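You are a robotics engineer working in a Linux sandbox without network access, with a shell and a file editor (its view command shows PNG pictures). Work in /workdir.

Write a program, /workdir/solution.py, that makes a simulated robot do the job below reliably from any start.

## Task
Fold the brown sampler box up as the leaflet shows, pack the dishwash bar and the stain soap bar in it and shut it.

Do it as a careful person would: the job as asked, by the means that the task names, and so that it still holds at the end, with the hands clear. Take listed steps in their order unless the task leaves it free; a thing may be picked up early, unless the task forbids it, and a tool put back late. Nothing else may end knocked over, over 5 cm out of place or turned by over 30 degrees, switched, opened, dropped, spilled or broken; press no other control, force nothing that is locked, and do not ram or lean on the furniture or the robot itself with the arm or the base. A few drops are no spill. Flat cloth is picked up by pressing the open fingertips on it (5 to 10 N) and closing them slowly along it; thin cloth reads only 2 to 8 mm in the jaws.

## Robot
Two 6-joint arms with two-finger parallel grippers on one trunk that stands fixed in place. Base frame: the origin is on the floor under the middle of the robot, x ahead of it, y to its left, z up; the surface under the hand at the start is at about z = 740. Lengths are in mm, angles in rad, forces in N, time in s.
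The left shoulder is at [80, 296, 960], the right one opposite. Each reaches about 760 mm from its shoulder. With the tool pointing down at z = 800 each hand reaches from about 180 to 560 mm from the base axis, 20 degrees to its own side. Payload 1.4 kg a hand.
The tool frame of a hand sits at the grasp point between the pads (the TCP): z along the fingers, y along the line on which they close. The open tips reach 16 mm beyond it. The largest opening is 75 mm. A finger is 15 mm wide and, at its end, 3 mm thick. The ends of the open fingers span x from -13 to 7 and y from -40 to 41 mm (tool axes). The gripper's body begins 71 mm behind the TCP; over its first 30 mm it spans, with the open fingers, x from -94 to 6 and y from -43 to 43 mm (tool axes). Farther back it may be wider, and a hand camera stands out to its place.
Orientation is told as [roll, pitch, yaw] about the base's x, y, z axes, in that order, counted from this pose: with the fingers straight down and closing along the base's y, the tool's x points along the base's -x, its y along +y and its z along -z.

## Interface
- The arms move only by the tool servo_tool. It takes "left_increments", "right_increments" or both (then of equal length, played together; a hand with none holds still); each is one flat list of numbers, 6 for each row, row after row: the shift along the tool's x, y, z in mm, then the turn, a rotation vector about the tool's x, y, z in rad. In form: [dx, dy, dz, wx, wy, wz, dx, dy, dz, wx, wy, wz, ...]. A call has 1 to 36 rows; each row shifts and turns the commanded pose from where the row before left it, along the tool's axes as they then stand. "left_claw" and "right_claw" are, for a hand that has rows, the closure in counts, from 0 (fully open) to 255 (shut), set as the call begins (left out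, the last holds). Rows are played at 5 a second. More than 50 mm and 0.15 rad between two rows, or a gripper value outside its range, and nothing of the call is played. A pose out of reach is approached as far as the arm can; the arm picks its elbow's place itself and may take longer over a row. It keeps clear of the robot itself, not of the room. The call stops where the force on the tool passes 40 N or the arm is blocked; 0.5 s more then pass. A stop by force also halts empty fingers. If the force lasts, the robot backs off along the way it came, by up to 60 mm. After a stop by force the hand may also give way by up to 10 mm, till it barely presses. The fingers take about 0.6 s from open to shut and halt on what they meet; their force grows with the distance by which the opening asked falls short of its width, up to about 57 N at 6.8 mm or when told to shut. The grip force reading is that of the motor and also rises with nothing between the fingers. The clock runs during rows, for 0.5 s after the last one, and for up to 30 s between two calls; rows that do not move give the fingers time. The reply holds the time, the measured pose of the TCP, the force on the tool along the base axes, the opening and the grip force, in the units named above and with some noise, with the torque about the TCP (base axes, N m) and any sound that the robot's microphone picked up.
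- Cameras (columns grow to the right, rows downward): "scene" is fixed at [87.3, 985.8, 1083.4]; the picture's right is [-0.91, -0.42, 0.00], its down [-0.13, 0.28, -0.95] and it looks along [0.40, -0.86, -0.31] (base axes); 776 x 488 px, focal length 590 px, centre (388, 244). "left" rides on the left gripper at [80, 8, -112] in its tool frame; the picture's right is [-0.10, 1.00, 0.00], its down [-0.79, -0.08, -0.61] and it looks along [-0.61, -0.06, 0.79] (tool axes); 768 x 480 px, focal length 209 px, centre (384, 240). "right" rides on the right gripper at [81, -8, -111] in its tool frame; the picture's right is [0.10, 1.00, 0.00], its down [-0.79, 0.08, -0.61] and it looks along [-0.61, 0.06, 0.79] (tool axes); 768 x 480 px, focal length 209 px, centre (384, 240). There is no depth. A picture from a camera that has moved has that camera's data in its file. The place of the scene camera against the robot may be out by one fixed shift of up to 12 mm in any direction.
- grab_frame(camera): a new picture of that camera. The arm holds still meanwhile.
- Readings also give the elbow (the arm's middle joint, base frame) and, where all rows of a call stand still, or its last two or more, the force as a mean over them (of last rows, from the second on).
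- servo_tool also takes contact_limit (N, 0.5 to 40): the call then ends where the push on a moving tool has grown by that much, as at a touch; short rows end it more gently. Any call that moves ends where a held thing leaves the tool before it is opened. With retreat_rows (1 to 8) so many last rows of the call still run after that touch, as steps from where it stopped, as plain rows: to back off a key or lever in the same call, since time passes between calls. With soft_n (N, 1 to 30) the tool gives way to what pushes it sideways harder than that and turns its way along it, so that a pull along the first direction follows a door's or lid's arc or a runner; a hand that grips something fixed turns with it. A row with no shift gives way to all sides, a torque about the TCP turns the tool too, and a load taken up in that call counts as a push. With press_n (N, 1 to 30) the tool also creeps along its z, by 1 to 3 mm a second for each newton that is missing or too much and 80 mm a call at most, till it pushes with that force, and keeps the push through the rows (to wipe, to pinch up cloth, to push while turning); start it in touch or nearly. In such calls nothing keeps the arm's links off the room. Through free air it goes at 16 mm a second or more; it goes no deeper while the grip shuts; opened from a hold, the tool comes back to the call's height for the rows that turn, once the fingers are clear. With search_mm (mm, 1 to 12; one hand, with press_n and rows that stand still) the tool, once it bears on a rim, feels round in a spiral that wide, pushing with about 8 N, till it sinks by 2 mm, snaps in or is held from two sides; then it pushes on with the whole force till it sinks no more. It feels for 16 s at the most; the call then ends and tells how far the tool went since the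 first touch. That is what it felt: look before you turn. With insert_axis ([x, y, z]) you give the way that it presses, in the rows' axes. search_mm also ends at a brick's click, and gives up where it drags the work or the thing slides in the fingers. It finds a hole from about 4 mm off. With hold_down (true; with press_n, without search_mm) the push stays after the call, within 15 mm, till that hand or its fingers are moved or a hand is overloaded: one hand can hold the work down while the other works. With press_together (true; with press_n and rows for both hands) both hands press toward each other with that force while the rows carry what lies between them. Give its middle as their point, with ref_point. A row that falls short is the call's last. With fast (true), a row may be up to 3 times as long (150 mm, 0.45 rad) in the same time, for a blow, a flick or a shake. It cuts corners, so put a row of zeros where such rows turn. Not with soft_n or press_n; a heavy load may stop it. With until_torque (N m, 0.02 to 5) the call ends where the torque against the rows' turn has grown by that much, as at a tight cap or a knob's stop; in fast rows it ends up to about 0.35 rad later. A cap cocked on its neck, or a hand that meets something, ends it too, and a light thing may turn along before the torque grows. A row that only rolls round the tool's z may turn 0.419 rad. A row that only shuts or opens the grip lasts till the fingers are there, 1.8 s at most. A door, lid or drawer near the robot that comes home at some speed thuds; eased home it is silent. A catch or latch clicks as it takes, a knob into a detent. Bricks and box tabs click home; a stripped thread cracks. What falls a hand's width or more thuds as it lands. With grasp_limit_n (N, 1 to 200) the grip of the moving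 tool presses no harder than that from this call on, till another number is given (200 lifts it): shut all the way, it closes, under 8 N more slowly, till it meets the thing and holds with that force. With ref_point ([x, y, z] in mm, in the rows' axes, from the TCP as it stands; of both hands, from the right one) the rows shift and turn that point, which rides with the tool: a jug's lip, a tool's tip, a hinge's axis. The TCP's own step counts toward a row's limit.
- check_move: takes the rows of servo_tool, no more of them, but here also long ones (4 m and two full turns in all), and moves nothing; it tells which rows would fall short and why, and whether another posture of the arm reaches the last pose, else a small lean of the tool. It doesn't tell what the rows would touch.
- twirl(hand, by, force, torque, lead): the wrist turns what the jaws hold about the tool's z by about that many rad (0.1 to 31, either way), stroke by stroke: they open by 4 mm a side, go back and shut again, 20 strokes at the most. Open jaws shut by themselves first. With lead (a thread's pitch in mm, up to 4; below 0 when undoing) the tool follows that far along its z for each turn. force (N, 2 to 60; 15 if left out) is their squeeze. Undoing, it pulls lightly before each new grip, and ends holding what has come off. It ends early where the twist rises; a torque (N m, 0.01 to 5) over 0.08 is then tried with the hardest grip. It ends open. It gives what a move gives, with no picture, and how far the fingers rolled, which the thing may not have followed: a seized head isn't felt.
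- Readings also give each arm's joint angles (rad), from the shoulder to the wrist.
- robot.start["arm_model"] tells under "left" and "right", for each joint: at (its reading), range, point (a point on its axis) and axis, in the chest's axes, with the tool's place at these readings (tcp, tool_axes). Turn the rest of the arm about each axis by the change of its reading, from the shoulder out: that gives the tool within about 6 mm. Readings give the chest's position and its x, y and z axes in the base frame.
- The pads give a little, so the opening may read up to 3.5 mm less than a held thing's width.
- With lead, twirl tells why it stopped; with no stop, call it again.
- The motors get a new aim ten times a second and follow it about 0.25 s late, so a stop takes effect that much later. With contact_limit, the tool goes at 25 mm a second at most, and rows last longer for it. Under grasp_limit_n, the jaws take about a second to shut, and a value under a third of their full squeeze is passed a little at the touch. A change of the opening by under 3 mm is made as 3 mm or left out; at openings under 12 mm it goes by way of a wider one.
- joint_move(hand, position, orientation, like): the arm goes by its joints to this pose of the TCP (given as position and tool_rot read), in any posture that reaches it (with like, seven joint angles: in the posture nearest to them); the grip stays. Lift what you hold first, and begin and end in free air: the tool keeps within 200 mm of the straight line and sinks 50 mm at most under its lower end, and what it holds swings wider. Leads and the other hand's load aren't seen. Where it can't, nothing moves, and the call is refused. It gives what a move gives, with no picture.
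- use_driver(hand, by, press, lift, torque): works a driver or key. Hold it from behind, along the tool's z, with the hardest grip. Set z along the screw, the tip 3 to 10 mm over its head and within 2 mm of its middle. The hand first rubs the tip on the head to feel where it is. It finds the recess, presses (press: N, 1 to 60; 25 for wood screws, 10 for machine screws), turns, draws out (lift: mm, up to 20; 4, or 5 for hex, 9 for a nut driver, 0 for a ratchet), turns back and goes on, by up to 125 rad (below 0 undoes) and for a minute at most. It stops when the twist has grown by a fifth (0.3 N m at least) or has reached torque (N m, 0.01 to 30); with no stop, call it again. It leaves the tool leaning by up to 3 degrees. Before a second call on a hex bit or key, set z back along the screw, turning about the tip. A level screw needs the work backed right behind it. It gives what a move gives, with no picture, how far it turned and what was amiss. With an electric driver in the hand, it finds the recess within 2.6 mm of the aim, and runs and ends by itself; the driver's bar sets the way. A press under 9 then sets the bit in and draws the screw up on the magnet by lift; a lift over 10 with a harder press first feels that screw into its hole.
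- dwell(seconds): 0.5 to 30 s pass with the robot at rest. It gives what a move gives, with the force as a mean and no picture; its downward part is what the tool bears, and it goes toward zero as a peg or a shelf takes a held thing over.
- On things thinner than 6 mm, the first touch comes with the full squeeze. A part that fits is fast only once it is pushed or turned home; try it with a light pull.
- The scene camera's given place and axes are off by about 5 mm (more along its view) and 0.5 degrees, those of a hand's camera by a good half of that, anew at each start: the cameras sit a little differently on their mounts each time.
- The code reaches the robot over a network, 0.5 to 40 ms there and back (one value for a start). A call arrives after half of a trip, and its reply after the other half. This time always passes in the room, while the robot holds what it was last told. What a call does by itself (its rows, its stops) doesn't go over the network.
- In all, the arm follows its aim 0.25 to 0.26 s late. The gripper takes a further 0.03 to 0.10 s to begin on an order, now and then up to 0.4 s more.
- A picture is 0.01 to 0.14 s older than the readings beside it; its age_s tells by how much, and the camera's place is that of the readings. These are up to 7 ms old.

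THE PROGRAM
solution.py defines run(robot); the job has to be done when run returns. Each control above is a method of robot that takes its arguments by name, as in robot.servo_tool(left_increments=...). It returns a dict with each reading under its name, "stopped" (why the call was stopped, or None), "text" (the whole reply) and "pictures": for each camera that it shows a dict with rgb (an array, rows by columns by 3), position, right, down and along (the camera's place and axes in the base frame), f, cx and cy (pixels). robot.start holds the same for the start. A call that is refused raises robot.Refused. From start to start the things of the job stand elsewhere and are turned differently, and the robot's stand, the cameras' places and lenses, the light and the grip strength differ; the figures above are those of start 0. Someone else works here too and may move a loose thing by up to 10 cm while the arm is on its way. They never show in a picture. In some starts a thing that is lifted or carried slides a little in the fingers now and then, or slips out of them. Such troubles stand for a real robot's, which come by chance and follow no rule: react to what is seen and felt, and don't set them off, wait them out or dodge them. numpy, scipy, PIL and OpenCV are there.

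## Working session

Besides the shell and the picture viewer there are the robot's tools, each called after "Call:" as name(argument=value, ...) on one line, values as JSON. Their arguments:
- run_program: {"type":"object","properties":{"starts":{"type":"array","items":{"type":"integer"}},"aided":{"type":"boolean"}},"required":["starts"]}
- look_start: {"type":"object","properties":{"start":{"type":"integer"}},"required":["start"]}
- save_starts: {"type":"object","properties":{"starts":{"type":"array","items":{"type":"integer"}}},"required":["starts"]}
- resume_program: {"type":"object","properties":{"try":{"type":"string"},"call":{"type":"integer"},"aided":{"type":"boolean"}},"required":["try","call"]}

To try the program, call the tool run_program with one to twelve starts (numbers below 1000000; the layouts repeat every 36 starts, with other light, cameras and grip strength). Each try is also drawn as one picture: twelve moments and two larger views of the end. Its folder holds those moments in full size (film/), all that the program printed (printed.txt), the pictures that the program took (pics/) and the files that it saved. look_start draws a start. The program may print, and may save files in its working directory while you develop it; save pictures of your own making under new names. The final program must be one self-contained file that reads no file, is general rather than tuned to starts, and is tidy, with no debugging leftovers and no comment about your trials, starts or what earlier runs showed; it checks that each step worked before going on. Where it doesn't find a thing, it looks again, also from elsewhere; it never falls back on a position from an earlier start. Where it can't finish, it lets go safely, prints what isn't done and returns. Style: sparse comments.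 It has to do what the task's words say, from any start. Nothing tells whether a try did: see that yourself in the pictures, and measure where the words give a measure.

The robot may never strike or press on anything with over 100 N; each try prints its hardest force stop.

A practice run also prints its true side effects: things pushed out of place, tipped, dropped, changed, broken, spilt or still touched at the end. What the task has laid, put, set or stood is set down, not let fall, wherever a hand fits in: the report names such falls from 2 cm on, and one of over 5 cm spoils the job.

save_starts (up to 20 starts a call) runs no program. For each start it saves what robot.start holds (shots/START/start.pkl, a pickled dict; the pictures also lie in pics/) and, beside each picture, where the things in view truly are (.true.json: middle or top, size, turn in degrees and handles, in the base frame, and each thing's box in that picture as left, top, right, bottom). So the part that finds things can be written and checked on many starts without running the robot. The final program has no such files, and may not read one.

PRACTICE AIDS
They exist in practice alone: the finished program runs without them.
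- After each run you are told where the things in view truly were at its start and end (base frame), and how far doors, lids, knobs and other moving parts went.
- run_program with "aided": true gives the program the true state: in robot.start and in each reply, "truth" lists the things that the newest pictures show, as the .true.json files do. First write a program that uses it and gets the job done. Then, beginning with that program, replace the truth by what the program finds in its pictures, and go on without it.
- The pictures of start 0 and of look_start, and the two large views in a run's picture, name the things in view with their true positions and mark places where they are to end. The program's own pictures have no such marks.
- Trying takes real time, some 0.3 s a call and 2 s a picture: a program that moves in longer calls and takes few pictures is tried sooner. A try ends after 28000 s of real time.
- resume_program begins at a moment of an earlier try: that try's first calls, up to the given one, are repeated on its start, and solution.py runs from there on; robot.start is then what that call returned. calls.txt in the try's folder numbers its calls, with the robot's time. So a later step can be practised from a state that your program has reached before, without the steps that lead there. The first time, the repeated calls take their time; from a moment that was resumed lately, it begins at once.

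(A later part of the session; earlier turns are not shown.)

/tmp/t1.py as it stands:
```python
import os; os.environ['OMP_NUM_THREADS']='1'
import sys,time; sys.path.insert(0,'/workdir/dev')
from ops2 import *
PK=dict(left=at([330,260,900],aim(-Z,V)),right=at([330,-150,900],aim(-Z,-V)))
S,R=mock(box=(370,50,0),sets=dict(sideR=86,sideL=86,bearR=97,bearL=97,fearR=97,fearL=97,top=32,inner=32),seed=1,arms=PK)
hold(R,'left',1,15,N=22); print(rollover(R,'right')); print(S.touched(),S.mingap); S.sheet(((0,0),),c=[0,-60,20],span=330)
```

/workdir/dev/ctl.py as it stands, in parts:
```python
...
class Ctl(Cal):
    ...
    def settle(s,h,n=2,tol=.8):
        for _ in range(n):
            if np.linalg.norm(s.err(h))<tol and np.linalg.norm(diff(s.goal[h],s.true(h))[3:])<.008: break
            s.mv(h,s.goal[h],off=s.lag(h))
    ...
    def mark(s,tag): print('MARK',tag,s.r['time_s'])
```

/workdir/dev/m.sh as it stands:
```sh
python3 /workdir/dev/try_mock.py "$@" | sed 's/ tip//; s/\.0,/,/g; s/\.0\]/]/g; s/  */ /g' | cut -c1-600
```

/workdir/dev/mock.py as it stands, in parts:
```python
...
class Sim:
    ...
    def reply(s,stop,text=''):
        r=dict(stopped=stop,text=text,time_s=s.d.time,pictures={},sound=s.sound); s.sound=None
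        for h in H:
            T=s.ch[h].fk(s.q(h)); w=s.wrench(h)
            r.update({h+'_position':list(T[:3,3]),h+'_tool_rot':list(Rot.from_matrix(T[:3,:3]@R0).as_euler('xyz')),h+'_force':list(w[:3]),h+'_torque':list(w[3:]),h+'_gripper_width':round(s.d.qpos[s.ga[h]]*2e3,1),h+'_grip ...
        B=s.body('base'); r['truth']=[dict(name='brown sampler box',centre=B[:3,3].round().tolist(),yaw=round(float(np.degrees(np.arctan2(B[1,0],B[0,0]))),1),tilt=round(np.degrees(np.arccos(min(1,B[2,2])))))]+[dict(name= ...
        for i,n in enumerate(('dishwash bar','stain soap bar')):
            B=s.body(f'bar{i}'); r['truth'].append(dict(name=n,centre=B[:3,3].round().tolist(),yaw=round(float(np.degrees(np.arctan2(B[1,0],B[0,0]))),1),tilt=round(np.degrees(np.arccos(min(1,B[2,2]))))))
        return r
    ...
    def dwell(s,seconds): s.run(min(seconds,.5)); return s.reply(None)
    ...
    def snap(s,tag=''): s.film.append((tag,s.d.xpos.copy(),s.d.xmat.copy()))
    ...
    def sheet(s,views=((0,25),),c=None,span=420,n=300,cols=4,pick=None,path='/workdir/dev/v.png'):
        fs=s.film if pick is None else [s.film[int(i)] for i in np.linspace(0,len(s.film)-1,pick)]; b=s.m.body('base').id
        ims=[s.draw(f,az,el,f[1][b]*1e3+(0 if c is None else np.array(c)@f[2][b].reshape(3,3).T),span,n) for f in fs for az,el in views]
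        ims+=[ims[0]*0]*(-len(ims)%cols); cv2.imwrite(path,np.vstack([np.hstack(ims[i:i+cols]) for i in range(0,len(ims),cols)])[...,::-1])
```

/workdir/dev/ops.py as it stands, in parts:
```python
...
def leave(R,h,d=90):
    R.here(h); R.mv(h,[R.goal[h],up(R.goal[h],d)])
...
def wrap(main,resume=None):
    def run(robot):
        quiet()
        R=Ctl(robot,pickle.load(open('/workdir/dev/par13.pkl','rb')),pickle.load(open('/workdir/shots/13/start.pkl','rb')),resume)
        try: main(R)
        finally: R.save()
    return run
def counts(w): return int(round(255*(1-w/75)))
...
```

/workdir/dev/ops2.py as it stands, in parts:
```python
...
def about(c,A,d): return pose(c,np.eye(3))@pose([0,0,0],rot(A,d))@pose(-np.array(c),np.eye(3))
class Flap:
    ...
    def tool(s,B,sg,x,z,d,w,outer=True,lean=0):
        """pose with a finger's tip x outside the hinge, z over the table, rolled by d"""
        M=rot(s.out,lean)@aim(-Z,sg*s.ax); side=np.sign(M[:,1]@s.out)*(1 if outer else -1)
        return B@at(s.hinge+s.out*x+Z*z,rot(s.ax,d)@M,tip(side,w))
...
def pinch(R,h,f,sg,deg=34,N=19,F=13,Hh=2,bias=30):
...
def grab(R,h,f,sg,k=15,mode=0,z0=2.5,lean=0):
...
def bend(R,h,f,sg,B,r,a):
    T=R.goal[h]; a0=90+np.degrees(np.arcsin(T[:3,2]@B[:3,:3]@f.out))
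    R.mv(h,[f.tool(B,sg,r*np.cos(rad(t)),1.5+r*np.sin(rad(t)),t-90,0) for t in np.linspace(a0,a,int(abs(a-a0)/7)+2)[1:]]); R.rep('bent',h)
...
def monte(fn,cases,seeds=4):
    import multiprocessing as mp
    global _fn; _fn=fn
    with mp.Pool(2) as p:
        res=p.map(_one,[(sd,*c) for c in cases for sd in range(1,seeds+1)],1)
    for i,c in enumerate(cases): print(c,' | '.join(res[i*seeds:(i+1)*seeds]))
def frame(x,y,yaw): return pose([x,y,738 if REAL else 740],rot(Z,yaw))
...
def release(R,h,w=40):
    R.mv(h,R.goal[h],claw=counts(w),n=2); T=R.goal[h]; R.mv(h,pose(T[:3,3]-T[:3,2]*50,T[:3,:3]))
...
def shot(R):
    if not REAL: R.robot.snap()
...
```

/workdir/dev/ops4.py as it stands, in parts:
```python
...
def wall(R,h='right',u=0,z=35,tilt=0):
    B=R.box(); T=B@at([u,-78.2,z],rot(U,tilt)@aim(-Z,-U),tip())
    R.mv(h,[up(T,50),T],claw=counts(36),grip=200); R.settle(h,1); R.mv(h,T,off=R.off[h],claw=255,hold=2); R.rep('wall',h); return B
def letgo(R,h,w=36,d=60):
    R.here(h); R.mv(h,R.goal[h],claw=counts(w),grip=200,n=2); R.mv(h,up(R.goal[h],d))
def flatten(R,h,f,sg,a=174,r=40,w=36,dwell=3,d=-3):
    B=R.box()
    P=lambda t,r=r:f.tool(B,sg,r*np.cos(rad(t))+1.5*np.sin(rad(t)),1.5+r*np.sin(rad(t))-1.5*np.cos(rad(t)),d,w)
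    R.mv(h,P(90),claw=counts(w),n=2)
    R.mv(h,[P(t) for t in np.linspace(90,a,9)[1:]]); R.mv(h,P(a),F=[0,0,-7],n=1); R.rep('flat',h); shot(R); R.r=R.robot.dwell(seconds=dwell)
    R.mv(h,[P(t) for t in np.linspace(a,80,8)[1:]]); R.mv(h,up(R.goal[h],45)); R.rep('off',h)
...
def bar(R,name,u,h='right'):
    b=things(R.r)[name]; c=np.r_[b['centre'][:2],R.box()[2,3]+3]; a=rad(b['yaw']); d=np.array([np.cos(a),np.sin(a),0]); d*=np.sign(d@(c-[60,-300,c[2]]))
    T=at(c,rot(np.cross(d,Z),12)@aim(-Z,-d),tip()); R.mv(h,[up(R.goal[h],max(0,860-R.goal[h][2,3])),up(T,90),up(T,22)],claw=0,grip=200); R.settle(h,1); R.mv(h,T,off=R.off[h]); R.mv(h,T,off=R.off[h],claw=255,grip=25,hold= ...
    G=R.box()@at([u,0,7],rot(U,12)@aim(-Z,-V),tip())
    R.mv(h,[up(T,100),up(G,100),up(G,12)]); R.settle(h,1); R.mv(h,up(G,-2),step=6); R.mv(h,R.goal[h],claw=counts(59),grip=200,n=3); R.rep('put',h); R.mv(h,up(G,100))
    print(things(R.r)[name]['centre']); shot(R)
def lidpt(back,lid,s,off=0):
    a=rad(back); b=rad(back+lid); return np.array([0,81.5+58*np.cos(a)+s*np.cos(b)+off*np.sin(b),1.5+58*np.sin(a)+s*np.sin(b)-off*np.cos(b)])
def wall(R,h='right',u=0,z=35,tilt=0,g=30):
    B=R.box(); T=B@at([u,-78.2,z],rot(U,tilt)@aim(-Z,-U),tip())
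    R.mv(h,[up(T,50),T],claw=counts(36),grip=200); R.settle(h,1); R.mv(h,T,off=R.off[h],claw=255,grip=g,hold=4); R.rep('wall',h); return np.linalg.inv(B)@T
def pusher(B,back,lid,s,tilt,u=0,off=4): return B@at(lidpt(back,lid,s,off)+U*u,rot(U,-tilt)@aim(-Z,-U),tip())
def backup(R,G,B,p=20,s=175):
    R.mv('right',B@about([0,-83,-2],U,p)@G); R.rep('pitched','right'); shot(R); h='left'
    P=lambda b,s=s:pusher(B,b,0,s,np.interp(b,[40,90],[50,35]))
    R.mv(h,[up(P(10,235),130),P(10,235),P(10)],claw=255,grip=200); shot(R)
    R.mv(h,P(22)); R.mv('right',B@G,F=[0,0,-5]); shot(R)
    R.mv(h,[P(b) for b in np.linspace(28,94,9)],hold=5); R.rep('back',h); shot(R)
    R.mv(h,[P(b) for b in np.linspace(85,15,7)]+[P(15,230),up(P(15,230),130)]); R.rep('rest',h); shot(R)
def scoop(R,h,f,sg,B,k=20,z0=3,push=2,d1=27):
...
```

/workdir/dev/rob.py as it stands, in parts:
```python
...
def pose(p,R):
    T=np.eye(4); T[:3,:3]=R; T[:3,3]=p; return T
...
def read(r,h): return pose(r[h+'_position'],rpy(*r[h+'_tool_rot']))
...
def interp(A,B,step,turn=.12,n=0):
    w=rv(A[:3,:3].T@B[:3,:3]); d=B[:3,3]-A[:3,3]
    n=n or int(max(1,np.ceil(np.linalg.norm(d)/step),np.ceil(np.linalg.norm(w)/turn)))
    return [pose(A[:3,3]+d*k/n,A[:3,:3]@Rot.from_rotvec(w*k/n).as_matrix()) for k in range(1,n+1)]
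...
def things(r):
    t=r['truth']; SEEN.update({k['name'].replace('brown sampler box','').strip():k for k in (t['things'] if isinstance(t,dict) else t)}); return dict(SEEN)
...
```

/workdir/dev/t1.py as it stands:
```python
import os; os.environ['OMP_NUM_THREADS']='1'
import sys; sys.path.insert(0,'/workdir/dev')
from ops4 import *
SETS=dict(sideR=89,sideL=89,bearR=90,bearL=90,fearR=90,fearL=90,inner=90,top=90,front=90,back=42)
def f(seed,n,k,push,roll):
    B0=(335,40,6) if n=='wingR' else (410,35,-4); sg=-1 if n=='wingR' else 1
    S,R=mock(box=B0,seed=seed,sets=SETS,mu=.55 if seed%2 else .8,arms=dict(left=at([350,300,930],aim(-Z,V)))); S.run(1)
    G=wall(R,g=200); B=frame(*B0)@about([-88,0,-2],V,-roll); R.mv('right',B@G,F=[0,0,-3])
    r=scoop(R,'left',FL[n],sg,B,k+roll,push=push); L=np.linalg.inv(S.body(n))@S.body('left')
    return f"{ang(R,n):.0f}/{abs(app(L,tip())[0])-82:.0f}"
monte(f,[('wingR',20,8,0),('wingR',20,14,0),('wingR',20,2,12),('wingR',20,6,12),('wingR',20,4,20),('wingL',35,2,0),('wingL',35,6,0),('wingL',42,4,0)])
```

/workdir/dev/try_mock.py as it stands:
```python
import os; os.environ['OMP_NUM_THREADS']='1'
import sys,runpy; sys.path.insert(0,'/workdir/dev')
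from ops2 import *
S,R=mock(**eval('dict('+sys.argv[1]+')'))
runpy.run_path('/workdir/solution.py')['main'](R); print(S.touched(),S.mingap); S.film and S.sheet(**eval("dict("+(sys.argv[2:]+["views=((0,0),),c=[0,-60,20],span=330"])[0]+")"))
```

```bash
cd /workdir; cat > dev/t2.py <<'E'
exec(open('/workdir/dev/t1.py').read().split('monte(')[0].replace('    return f"','    S.sheet(views=((90,0),),c=[90,232,10],span=200,n=240,cols=5); return f"'))
import ops4,ops2
rep=Ctl.rep
def rp(s,t,h): rep(s,t,h); s.robot.snap(t)
Ctl.rep=rp
print(f(2,'wingR',20,6,12))
E
python3 dev/t2.py | cut -c1-150
```

```text
wall     r t5 tip [ -0.2 -78.1  34.3] [1 1 2] w8.7 g57 [336.0, 42.0, 742.0] 5.3 t0 risi=89 lesi=89 ribaea=89 lebaea=89 rifrea=90 lefrea=90 frwa=90 wat
unreachable left [400.9 214.2 920.9] 22.2 [ 0.3  0.7  1.1  1.5  1.4 -1.2]
edge     l t10 tip [ 91.1 235.7  55.3] [ 7  2 -1] w75.0 g0 [316.0, 34.0, 755.0] 7.2 t3 bawa=20 
s12      l t11 tip [107.4 233.7  50.5] [-6 -1  1] w48.1 g1 [314.0, 33.0, 755.0] 7.2 t2 bawa=18 
s24      l t12 tip [117.5 233.3  47. ] [-5 -1  1] w32.1 g0 [311.0, 33.0, 755.0] 7.5 t1  
s38      l t13 tip [126.8 233.   43.6] [-5 -1  1] w16.5 g0 [308.0, 32.0, 755.0] 7.7 t2 bawa=16 
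s54      l t13 tip [103.8 237.9  55.3] [ 7 -1 -1] w5.1 g1 [316.0, 34.0, 755.0] 5.8 t2 bawa=18 
bite     l t14 tip [105.  237.3  59. ] [-9 -1  0] w-0.4 g56 [317.0, 35.0, 755.0] 5.6 t1 ribaea=88 
-0/21
```

View /workdir/dev/v.png

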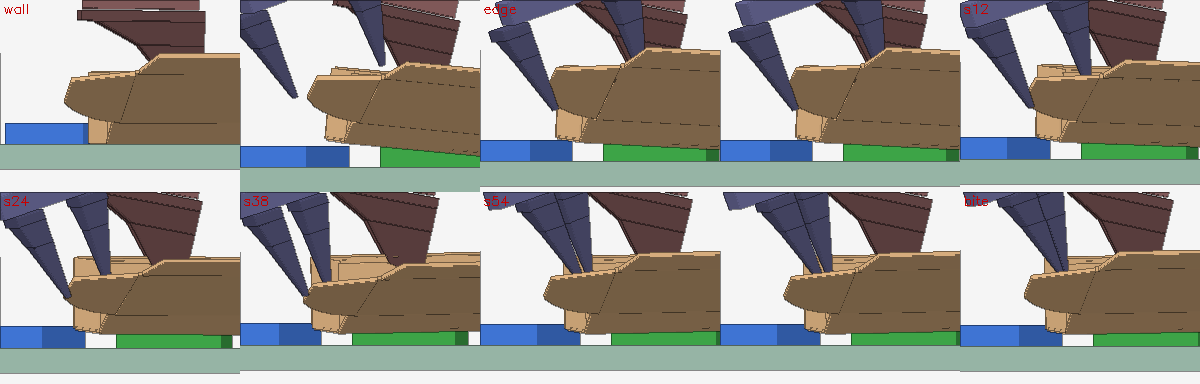

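```bash
cd /workdir; cat >> dev/ops4.py <<'E'
def over(R,h,f,sg,B,bs=(42,28,14)):
    T=f.tool(B,sg,f.L-69,12,0,75,False); q=app(np.linalg.inv(B)@T,tip()); c=np.array([0,81.5,1.5])
    R.mv(h,[pose(T[:3,3]+B[:3,:3]@(app(about(c,U,b),q)-q),T[:3,:3]) for b in bs],claw=0,grip=200)
def wing(R,h,n,sg,k=10):
    f=FL[n]; over(R,h,f,sg,R.box())
    for i in range(4):
        if ang(R,n)>15: break
        pinch(R,h,f,sg)
    B,r=grab(R,h,f,sg,k=k); bend(R,h,f,sg,B,r,90); flatten(R,h,f,sg)
def flap(R,h,a=135):
    f=FL['flap']; over(R,h,f,-1,R.box())
    for i in range(4):
        if ang(R,'flap')>15: break
        pinch(R,h,f,-1)
    B,r=grab(R,h,f,-1,k=15); bend(R,h,f,-1,B,r,a); R.robot.dwell(seconds=5); bend(R,h,f,-1,B,r,90); shot(R)
    P=lambda b,fl:B@at(lidpt(b,0,153.1)+r*np.array([0,np.cos(rad(b+fl)),np.sin(rad(b+fl))]),rot(U,b+fl-90)@aim(-Z,-U),tip())
    R.mv(h,[P(b,80-b/4) for b in np.linspace(5,32,4)]); release(R,h); R.rep('rest',h); shot(R)
E
sed -i 's/P(10,235),130),P(10,235)/P(12,220),110),P(12,220)/; s/\[P(15,230),up(P(15,230),130)\]/[P(15,215),up(P(15,215),110)]/; s/np.interp(b,\[40,90\],\[50,35\])/np.interp(b,[40,90],[42,32])/' dev/ops4.py
cat > solution.py <<'E'
import sys,re; sys.path.insert(0,'/workdir/dev')
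from ops4 import *
def main(R):
    things(R.r); h='left'
    G=wall(R); B=frame(360,35,0); R.mv('right',up(B@G,2)); backup(R,G,B); R.mark('back')
    for n,sg,B in (('wingR',-1,frame(345,40,4)),('wingL',1,frame(410,35,-4))):
        R.mv('right',up(B@G,2)); R.mv('right',B@G,F=[0,0,-5]); R.rep('moved','right'); wing(R,h,n,sg); R.mv(h,up(R.goal[h],70))
    R.mark('wings'); B=frame(365,35,0); R.mv('right',up(B@G,2)); R.mv('right',B@G,F=[0,0,-5]); flap(R,h)
    letgo(R,'right'); R.mark('flap')
    bar(R,'dishwash bar',35); bar(R,'stain soap bar',-34); R.rep('packed','right'); R.mark('packed')
run=wrap(main,'036_start13')
E
sh dev/m.sh "box=(378,64,0),seed=1,sets=dict(sideR=89,sideL=89,bearR=90,bearL=90,fearR=90,fearL=90,inner=90,top=90,front=90)" "views=((-25,20),),c=[0,130,40],span=620,n=240,cols=5"
```

```text
wall r t4 [ -0.6 -78.9 34.6] [2 1 2] w9.0 g30 [377, 67, 742] 0.4 t0 risi=89 lesi=89 ribaea=90 lebaea=90 rifrea=90 lefrea=90 frwa=90 wato=90 inwa=90 
pitched r t6 [ -0.7 -85.3 33.5] [5 4 0] w9.2 g30 [356, 28, 768] 0.5 t19 bawa=-3 li=-2 
unreachable left [360. 400. 917.3] 4.7 [-0.6 0.7 1.3 1.5 1. -0.7]
back l t15 [ -0.7 71. 234.8] [-8 4 -2] w-0.4 g56 [359, 35, 742] 0.9 t0 bawa=87 li=9 
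unreachable left [360. 391.9 930.2] 11.4 [-0.5 0.7 1.3 1.5 1. -0.7]
rest l t19 [ 14.2 347.8 171.1] [ 0 -3 -4] w-0.4 g56 [358, 36, 742] 0.8 t0 bawa=24 li=-1 
MARK back 19.400000000000126
moved r t20 [ 0.5 -78.7 33.6] [2 1 3] w9.1 g30 [343, 40, 742] 4.8 t0 
unreachable left [364.9 380.7 925.6] 1.3 [-0.5 0.6 1.3 1.5 1. -0.7]
pinch wingR 0>33 set 9.3 [-2.1 -1.9]
pinch wingR 9>48 set 20.3 [-1.8 -0.9]
under l t44 [ 98.7 233.9 7.4] [ 9 1 -2] w55.4 g1 [340, 37, 743] 5.1 t1 bawa=7 li=-4 riliwi=21 
bite l t45 [ 88.4 231.8 21.4] [-2 -4 20] w0.7 g56 [342, 42, 743] 5.3 t1 lebaea=88 bawa=0 li=0 riliwi=75 
risen l t47 [ 85.7 230.5 29.3] [ 6 -1 -1] w-0.5 g47 [341, 40, 743] 5.1 t1 lebaea=86 bawa=9 li=-6 riliwi=78 
bent l t48 [ 81.9 230.2 30.7] [ 7 -1 -2] w-0.3 g56 [340, 40, 743] 5.0 t1 riliwi=90 
flat l t51 [ 65.4 234.1 8.3] [4 3 5] w35.9 g0 [327, 33, 743] 8.3 t1 bawa=3 li=-2 riliwi=92 
off l t54 [ 83.7 229.6 84.1] [ 0 -2 -4] w35.9 g0 [336, 39, 743] 5.9 t1 bawa=21 riliwi=67 
moved r t56 [ 3. -78.5 32.8] [1 1 3] w9.0 g30 [405, 35, 744] -3.1 t1 bawa=24 riliwi=47 
pinch wingL 0>35 set 10.2 [ 1.8 -0.4]
pinch wingL 10>50 set 20.4 [ 1.7 -0.6]
under l t78 [-99.6 232.2 7.4] [-8 -1 5] w55.3 g0 [409, 34, 744] -3.4 t1 bawa=7 leliwi=22 
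bite l t79 [-85.5 230.7 12.3] [ 2 0 10] w-0.6 g57 [406, 34, 743] -2.6 t1 bawa=1 li=-0 riliwi=45 leliwi=75 
risen l t80 [-83.6 228. 28.6] [-1 -3 -4] w-0.3 g56 [408, 36, 743] -2.9 t1 ribaea=88 bawa=11 li=-3 leliwi=80 
bent l t81 [-82.3 227.9 32.2] [-7 -1 3] w-0.1 g57 [410, 36, 742] -3.3 t0 bawa=12 leliwi=89 
flat l t84 [-65.6 231.9 5.3] [-4 -1 5] w36.1 g2 [421, 34, 742] -6.3 t0 bawa=1 li=-1 leliwi=94 
off l t87 [-85.2 231.4 84. ] [ 0 2 -5] w36.0 g0 [416, 36, 742] -4.4 t0 bawa=22 leliwi=68 
MARK wings 87.79999999997678
pinch flap 0>36 set 13.4 [-1.3 -1.5]
pinch flap 13>51 set 22.4 [-1.6 0. ]
under l t113 [ -1.3 306.9 9.1] [ 7 5 -2] w51.5 g0 [363, 33, 744] 0.9 t1 bawa=8 li=-4 leliwi=47 lifl=22 
bite l t114 [ -0.3 298.2 10.8] [-2 -4 5] w-0.3 g56 [363, 42, 745] 1.3 t0 ribaea=86 lebaea=85 bawa=0 li=-2 lifl=73 
risen l t116 [ -0.5 294.3 26.6] [ 7 2 -2] w-0.3 g56 [362, 35, 743] 0.9 t1 bawa=8 lifl=68 
bent l t118 [ -0.3 288. 27.7] [-5 8 4] w2.5 g57 [361, 26, 744] 0.7 t2 li=1 lifl=131 
bent l t120 [ -0.2 292.7 27.8] [ 4 0 -3] w-0.3 g56 [361, 32, 743] 1.0 t1 bawa=10 li=-3 lifl=84 
rest l t123 [ -0.5 240.2 186. ] [ 0 3 -4] w40.0 g0 [363, 35, 742] 0.9 t1 bawa=24 li=-1 lifl=67 
MARK flap 124.49999999989124
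bar r t129 [ -43.7 -286.7 2.8] [1 3 5] w52.0 g25 [364, 35, 742] 0.9 t0 
put r t136 [34.1 -1.9 6.9] [2 2 3] w59.1 g0 [364, 35, 742] 0.8 t0 
[397, 36, 752]
bar r t145 [ 81.5 -302.2 2.8] [2 2 3] w52.2 g25 [364, 35, 742] 0.8 t0 
put r t153 [-34.6 -2. 6.7] [1 2 3] w59.1 g0 [364, 35, 742] 0.8 t0 
[328, 35, 752]
packed r t154 [-32.9 0.2 104.9] [-1 -2 -3] w59.1 g0 [364, 35, 742] 0.8 t0 
MARK packed 154.1000000000077
front/Rm0:38 inner/Rp0:36 flap/Lm0:121 flap/Lm1:4 Lm0/lid:193 Lp0/table:11 Lp0/wingR:55 Lm0/wingR:68 Lp0/lid:27 Lm0/table:3 Lm0/wingL:75 Lp0/wingL:71 flap/Lp0:73 flap/Lp1:13 bar0/Rp0:25 bar0/Rm0:25 bar1/Rp0:25 bar1/Rm0:25 80.0
```

```bash
cd /workdir; cat >> dev/ops4.py <<'E'
def flatten(R,h,f,sg,B,a0=128,a=175,w=37,dwell=3):
    def P(t,dmax=a0-90):
        r=np.interp(t,[a0,a],[37,42]); z=1.5+r*np.sin(rad(t))-1.5*np.cos(rad(t))
        return f.tool(B,sg,r*np.cos(rad(t))+1.5*np.sin(rad(t)),z,min(dmax,np.degrees(np.arcsin(np.clip((z-5)/w,0,1)))),w)
    R.mv(h,P(a0),claw=counts(w),n=3); shot(R)
    R.mv(h,[P(t) for t in np.linspace(a0,a,9)[1:]]); R.mv(h,P(a),F=[0,0,-7],n=1); R.rep('flat',h); shot(R); R.r=R.robot.dwell(seconds=dwell)
    R.mv(h,[P(t,5) for t in np.linspace(a,80,8)[1:]]); R.mv(h,up(R.goal[h],130)); R.rep('off',h)
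def wing(R,h,n,sg,k=8):
    f=FL[n]; over(R,h,f,sg,R.box())
    for i in range(4):
        if ang(R,n)>15: break
        pinch(R,h,f,sg)
    B,r=grab(R,h,f,sg,k=k); bend(R,h,f,sg,B,r,128); flatten(R,h,f,sg,B)
def shut(R,h='left',g='right',s=120,ug=-25,ul=30):
    B=R.box(); P=lambda b,l,s,t:pusher(B,b,l,s,t,ul)
    R.mv(h,[up(P(10,0,185,48),130),P(10,0,185,48),P(10,0,s+5,48)],claw=255,grip=200); shot(R)
    R.mv(h,[P(b,0,s+5,np.interp(b,[40,90],[48,30])) for b in np.linspace(18,91,8)]); R.rep('back',h); shot(R)
    R.mv(h,[P(91,l,np.interp(l,[0,60],[s+5,s-10]),np.interp(l,[0,60],[30,20])) for l in (10,20,28,36,44,52,60)]); R.rep('lid60',h); shot(R)
    B=R.box(); Q=lambda v,z:B@at([ug,v,z],rot(U,35)@aim(-Z,-U),tip()+[0,3*np.sign(aim(-Z,-U)[1,1]),0])
    R.mv(g,[up(Q(-125,70),70),Q(-125,70),Q(-100,68)],claw=255,grip=200); R.settle(g,1)
    R.mv(h,P(91,68,s-15,20)); R.settle(h,1); R.rep('lid68',h); shot(R)
    R.mv(g,Q(-69,72),step=8); R.rep('tuck',g); shot(R)
    R.mv(h,P(91,76,s-15,20),step=5); R.rep('lid76',h); shot(R)
    R.mv(g,[Q(-100,72),up(Q(-130,72),70)]); R.rep('away',g)
    R.mv(h,[P(90,l,s-15,20) for l in (83,90)],F=[0,0,-8],hold=3); R.rep('shut',h); print(R.r['text'].split('heard')[1:]); shot(R)
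    leave(R,h); R.r=R.robot.dwell(seconds=5); R.rep('end',h); print({n:round(ang(R,n)) for n in LONG}); shot(R)
E
sed -i "s/; R.mv(h,up(R.goal\[h\],70))$//; s/R.mark('packed')/R.mark('packed'); shut(R)/" solution.py
sh dev/m.sh "box=(378,64,0),seed=1,sets=dict(sideR=89,sideL=89,bearR=90,bearL=90,fearR=90,fearL=90,inner=90,top=90,front=90)" "views=((-15,12),),c=[0,100,40],span=560,n=240,cols=5" | grep -v "^under\|^bite\|^risen\|^pinch\|MARK"
```

```text
wall r t4 [ -0.6 -78.9 34.6] [2 1 2] w9.0 g30 [377, 67, 742] 0.4 t0 risi=89 lesi=89 ribaea=90 lebaea=90 rifrea=90 lefrea=90 frwa=90 wato=90 inwa=90 
pitched r t6 [ -0.7 -85.3 33.5] [5 4 0] w9.2 g30 [356, 28, 768] 0.5 t19 bawa=-3 li=-2 
unreachable left [360. 400. 917.3] 4.7 [-0.6 0.7 1.3 1.5 1. -0.7]
back l t15 [ -0.7 71. 234.8] [-8 4 -2] w-0.4 g56 [359, 35, 742] 0.9 t0 bawa=87 li=9 
unreachable left [360. 391.9 930.2] 11.4 [-0.5 0.7 1.3 1.5 1. -0.7]
rest l t19 [ 14.2 347.8 171.1] [ 0 -3 -4] w-0.4 g56 [358, 36, 742] 0.8 t0 bawa=24 li=-1 
moved r t20 [ 0.5 -78.7 33.6] [2 1 3] w9.1 g30 [343, 40, 742] 4.8 t0 
unreachable left [364.9 380.7 925.6] 1.3 [-0.5 0.6 1.3 1.5 1. -0.7]
bent l t49 [ 77.6 229.5 26.2] [1 1 7] w-0.2 g57 [335, 37, 743] 7.0 t0 lebaea=86 bawa=11 riliwi=128 
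flat l t52 [ 63.4 228.9 8.1] [ 1 -1 7] w37.3 g2 [329, 34, 743] 8.4 t1 bawa=1 li=-0 riliwi=99 
off l t55 [ 73.4 230. 163.8] [ 0 -3 -4] w37.1 g0 [339, 39, 742] 4.9 t1 bawa=23 riliwi=62 
moved r t57 [ 3.6 -78.5 32.7] [1 2 2] w9.2 g30 [404, 35, 743] -3.1 t1 
bent l t91 [-79. 229.6 24.4] [-9 2 2] w0.2 g57 [414, 35, 744] -5.1 t2 li=-5 leliwi=126 
flat l t94 [-64.6 231.8 4.6] [-1 3 5] w37.3 g2 [422, 33, 743] -6.4 t1 bawa=1 li=-1 leliwi=99 
off l t98 [-73.2 231.6 163.6] [ 1 2 -4] w37.1 g0 [412, 34, 743] -3.3 t1 bawa=24 leliwi=63 
bent l t128 [ -0.4 288.6 28.5] [-5 8 4] w-0.4 g57 [362, 25, 744] 0.7 t2 bawa=10 lifl=130 
bent l t130 [ -0.1 292.7 28.5] [ 4 0 -3] w-0.3 g56 [362, 32, 743] 1.0 t1 lifl=83 
rest l t133 [ -0.2 240.5 186.7] [ 0 3 -4] w40.0 g0 [364, 34, 743] 0.9 t1 bawa=24 lifl=67 
bar r t139 [ -44.5 -286. 2.8] [1 3 5] w52.0 g25 [364, 34, 742] 0.9 t0 
put r t146 [34.1 -1.9 6.9] [2 2 3] w59.1 g0 [364, 34, 742] 0.9 t0 
[398, 35, 752]
bar r t155 [ 80.6 -301.6 2.8] [2 2 3] w52.2 g25 [364, 34, 742] 0.9 t0 
put r t163 [-34.6 -2. 6.7] [1 2 3] w59.1 g0 [364, 34, 742] 0.9 t0 
[329, 35, 752]
packed r t164 [-32.9 0.2 104.9] [-1 -2 -3] w59.1 g0 [364, 34, 742] 0.9 t0 
unreachable left [389.2 367.9 920.5] 15.3 [-0.5 0.8 1.2 1.5 0.8 -0.6]
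back l t171 [ 25.4 101.5 183.3] [-8 5 -1] w-0.4 g56 [359, 23, 742] -4.5 t0 ribaea=89 lebaea=89 bawa=81 li=7 leliwi=58 lifl=60 
lid60 l t173 [ 9.6 213.2 118.4] [-6 19 3] w-0.4 g56 [183, 10, 734] -81.1 t14 ribaea=85 bawa=13 li=35 leliwi=52 lifl=41 
unreachable right [112.6 17.4 884.5] 18.7 [ 1.6 -0.1 2.4 0.5 2.1 2.1]
unreachable right [ 68.5 17.2 819.4] 242.2 [1.8 0.2 2.4 0.6 2.2 2.1]
lid68 l t183 [-281.4 1357.6 100.8] [-4 9 0] w-0.4 g56 [-1184, 270, -362261] -113.8 t64 lebaea=86 bawa=40 li=29 lifl=54 
unreachable right [ 76.2 18.4 820.4] 235.6 [1.8 0.2 2.4 0.6 2.2 2.1]
tuck r t184 [-477.2 1400.8 55.8] [-5 6 -1] w-0.4 g56 [-1353, 290, -460966] -120.9 t95 
lid76 l t185 [-527.1 1622.7 89.5] [3 0 4] w-0.4 g56 [-1507, 304, -550544] -119.0 t115 
unreachable right [ 83.8 19.6 823.4] 229.0 [1.8 0.2 2.4 0.6 2.2 2.1]
away r t186 [ 662.1 1714.9 130. ] [ 4 2 -4] w-0.4 g56 [-1756, 325, -693971] -80.4 t120 
shut l t187 [2189.3 377.5 59.4] [3 0 4] w-0.4 g56 [-2020, 350, -853996] -19.5 t103 
[]
end l t189 [2487. -549. 146.8] [-1 1 -4] w-0.4 g56 [-2342, 389, -1073728] 3.1 t93 
{'sideR': 89, 'sideL': 89, 'bearR': 86, 'bearL': 86, 'fearR': 90, 'fearL': 90, 'front': 90, 'top': 90, 'inner': 90, 'back': 40, 'lid': 29, 'wingR': 57, 'wingL': 53, 'flap': 54}
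front/Rm0:39 inner/Rp0:36 flap/Lm0:130 flap/Lm1:19 Lm0/lid:196 Lp0/table:11 Lp0/wingR:84 Lm0/wingR:77 Lp0/lid:209 Lm0/wingL:76 Lp0/wingL:153 flap/Lp0:80 flap/Lp1:9 bar0/Rm0:25 bar0/Rp0:25 bar1/Rp0:25 bar1/Rm0:25 flap/Rmotor:3 Rp2/wingL:2 lid/Rm2:18 flap/Rplate:9 Lcam/Rlink4:14 lid/Rm0:5 flap/Rm2:3 Lcam/Rmotor:9 flap/Rm0:3 -0.00957645712778395
```

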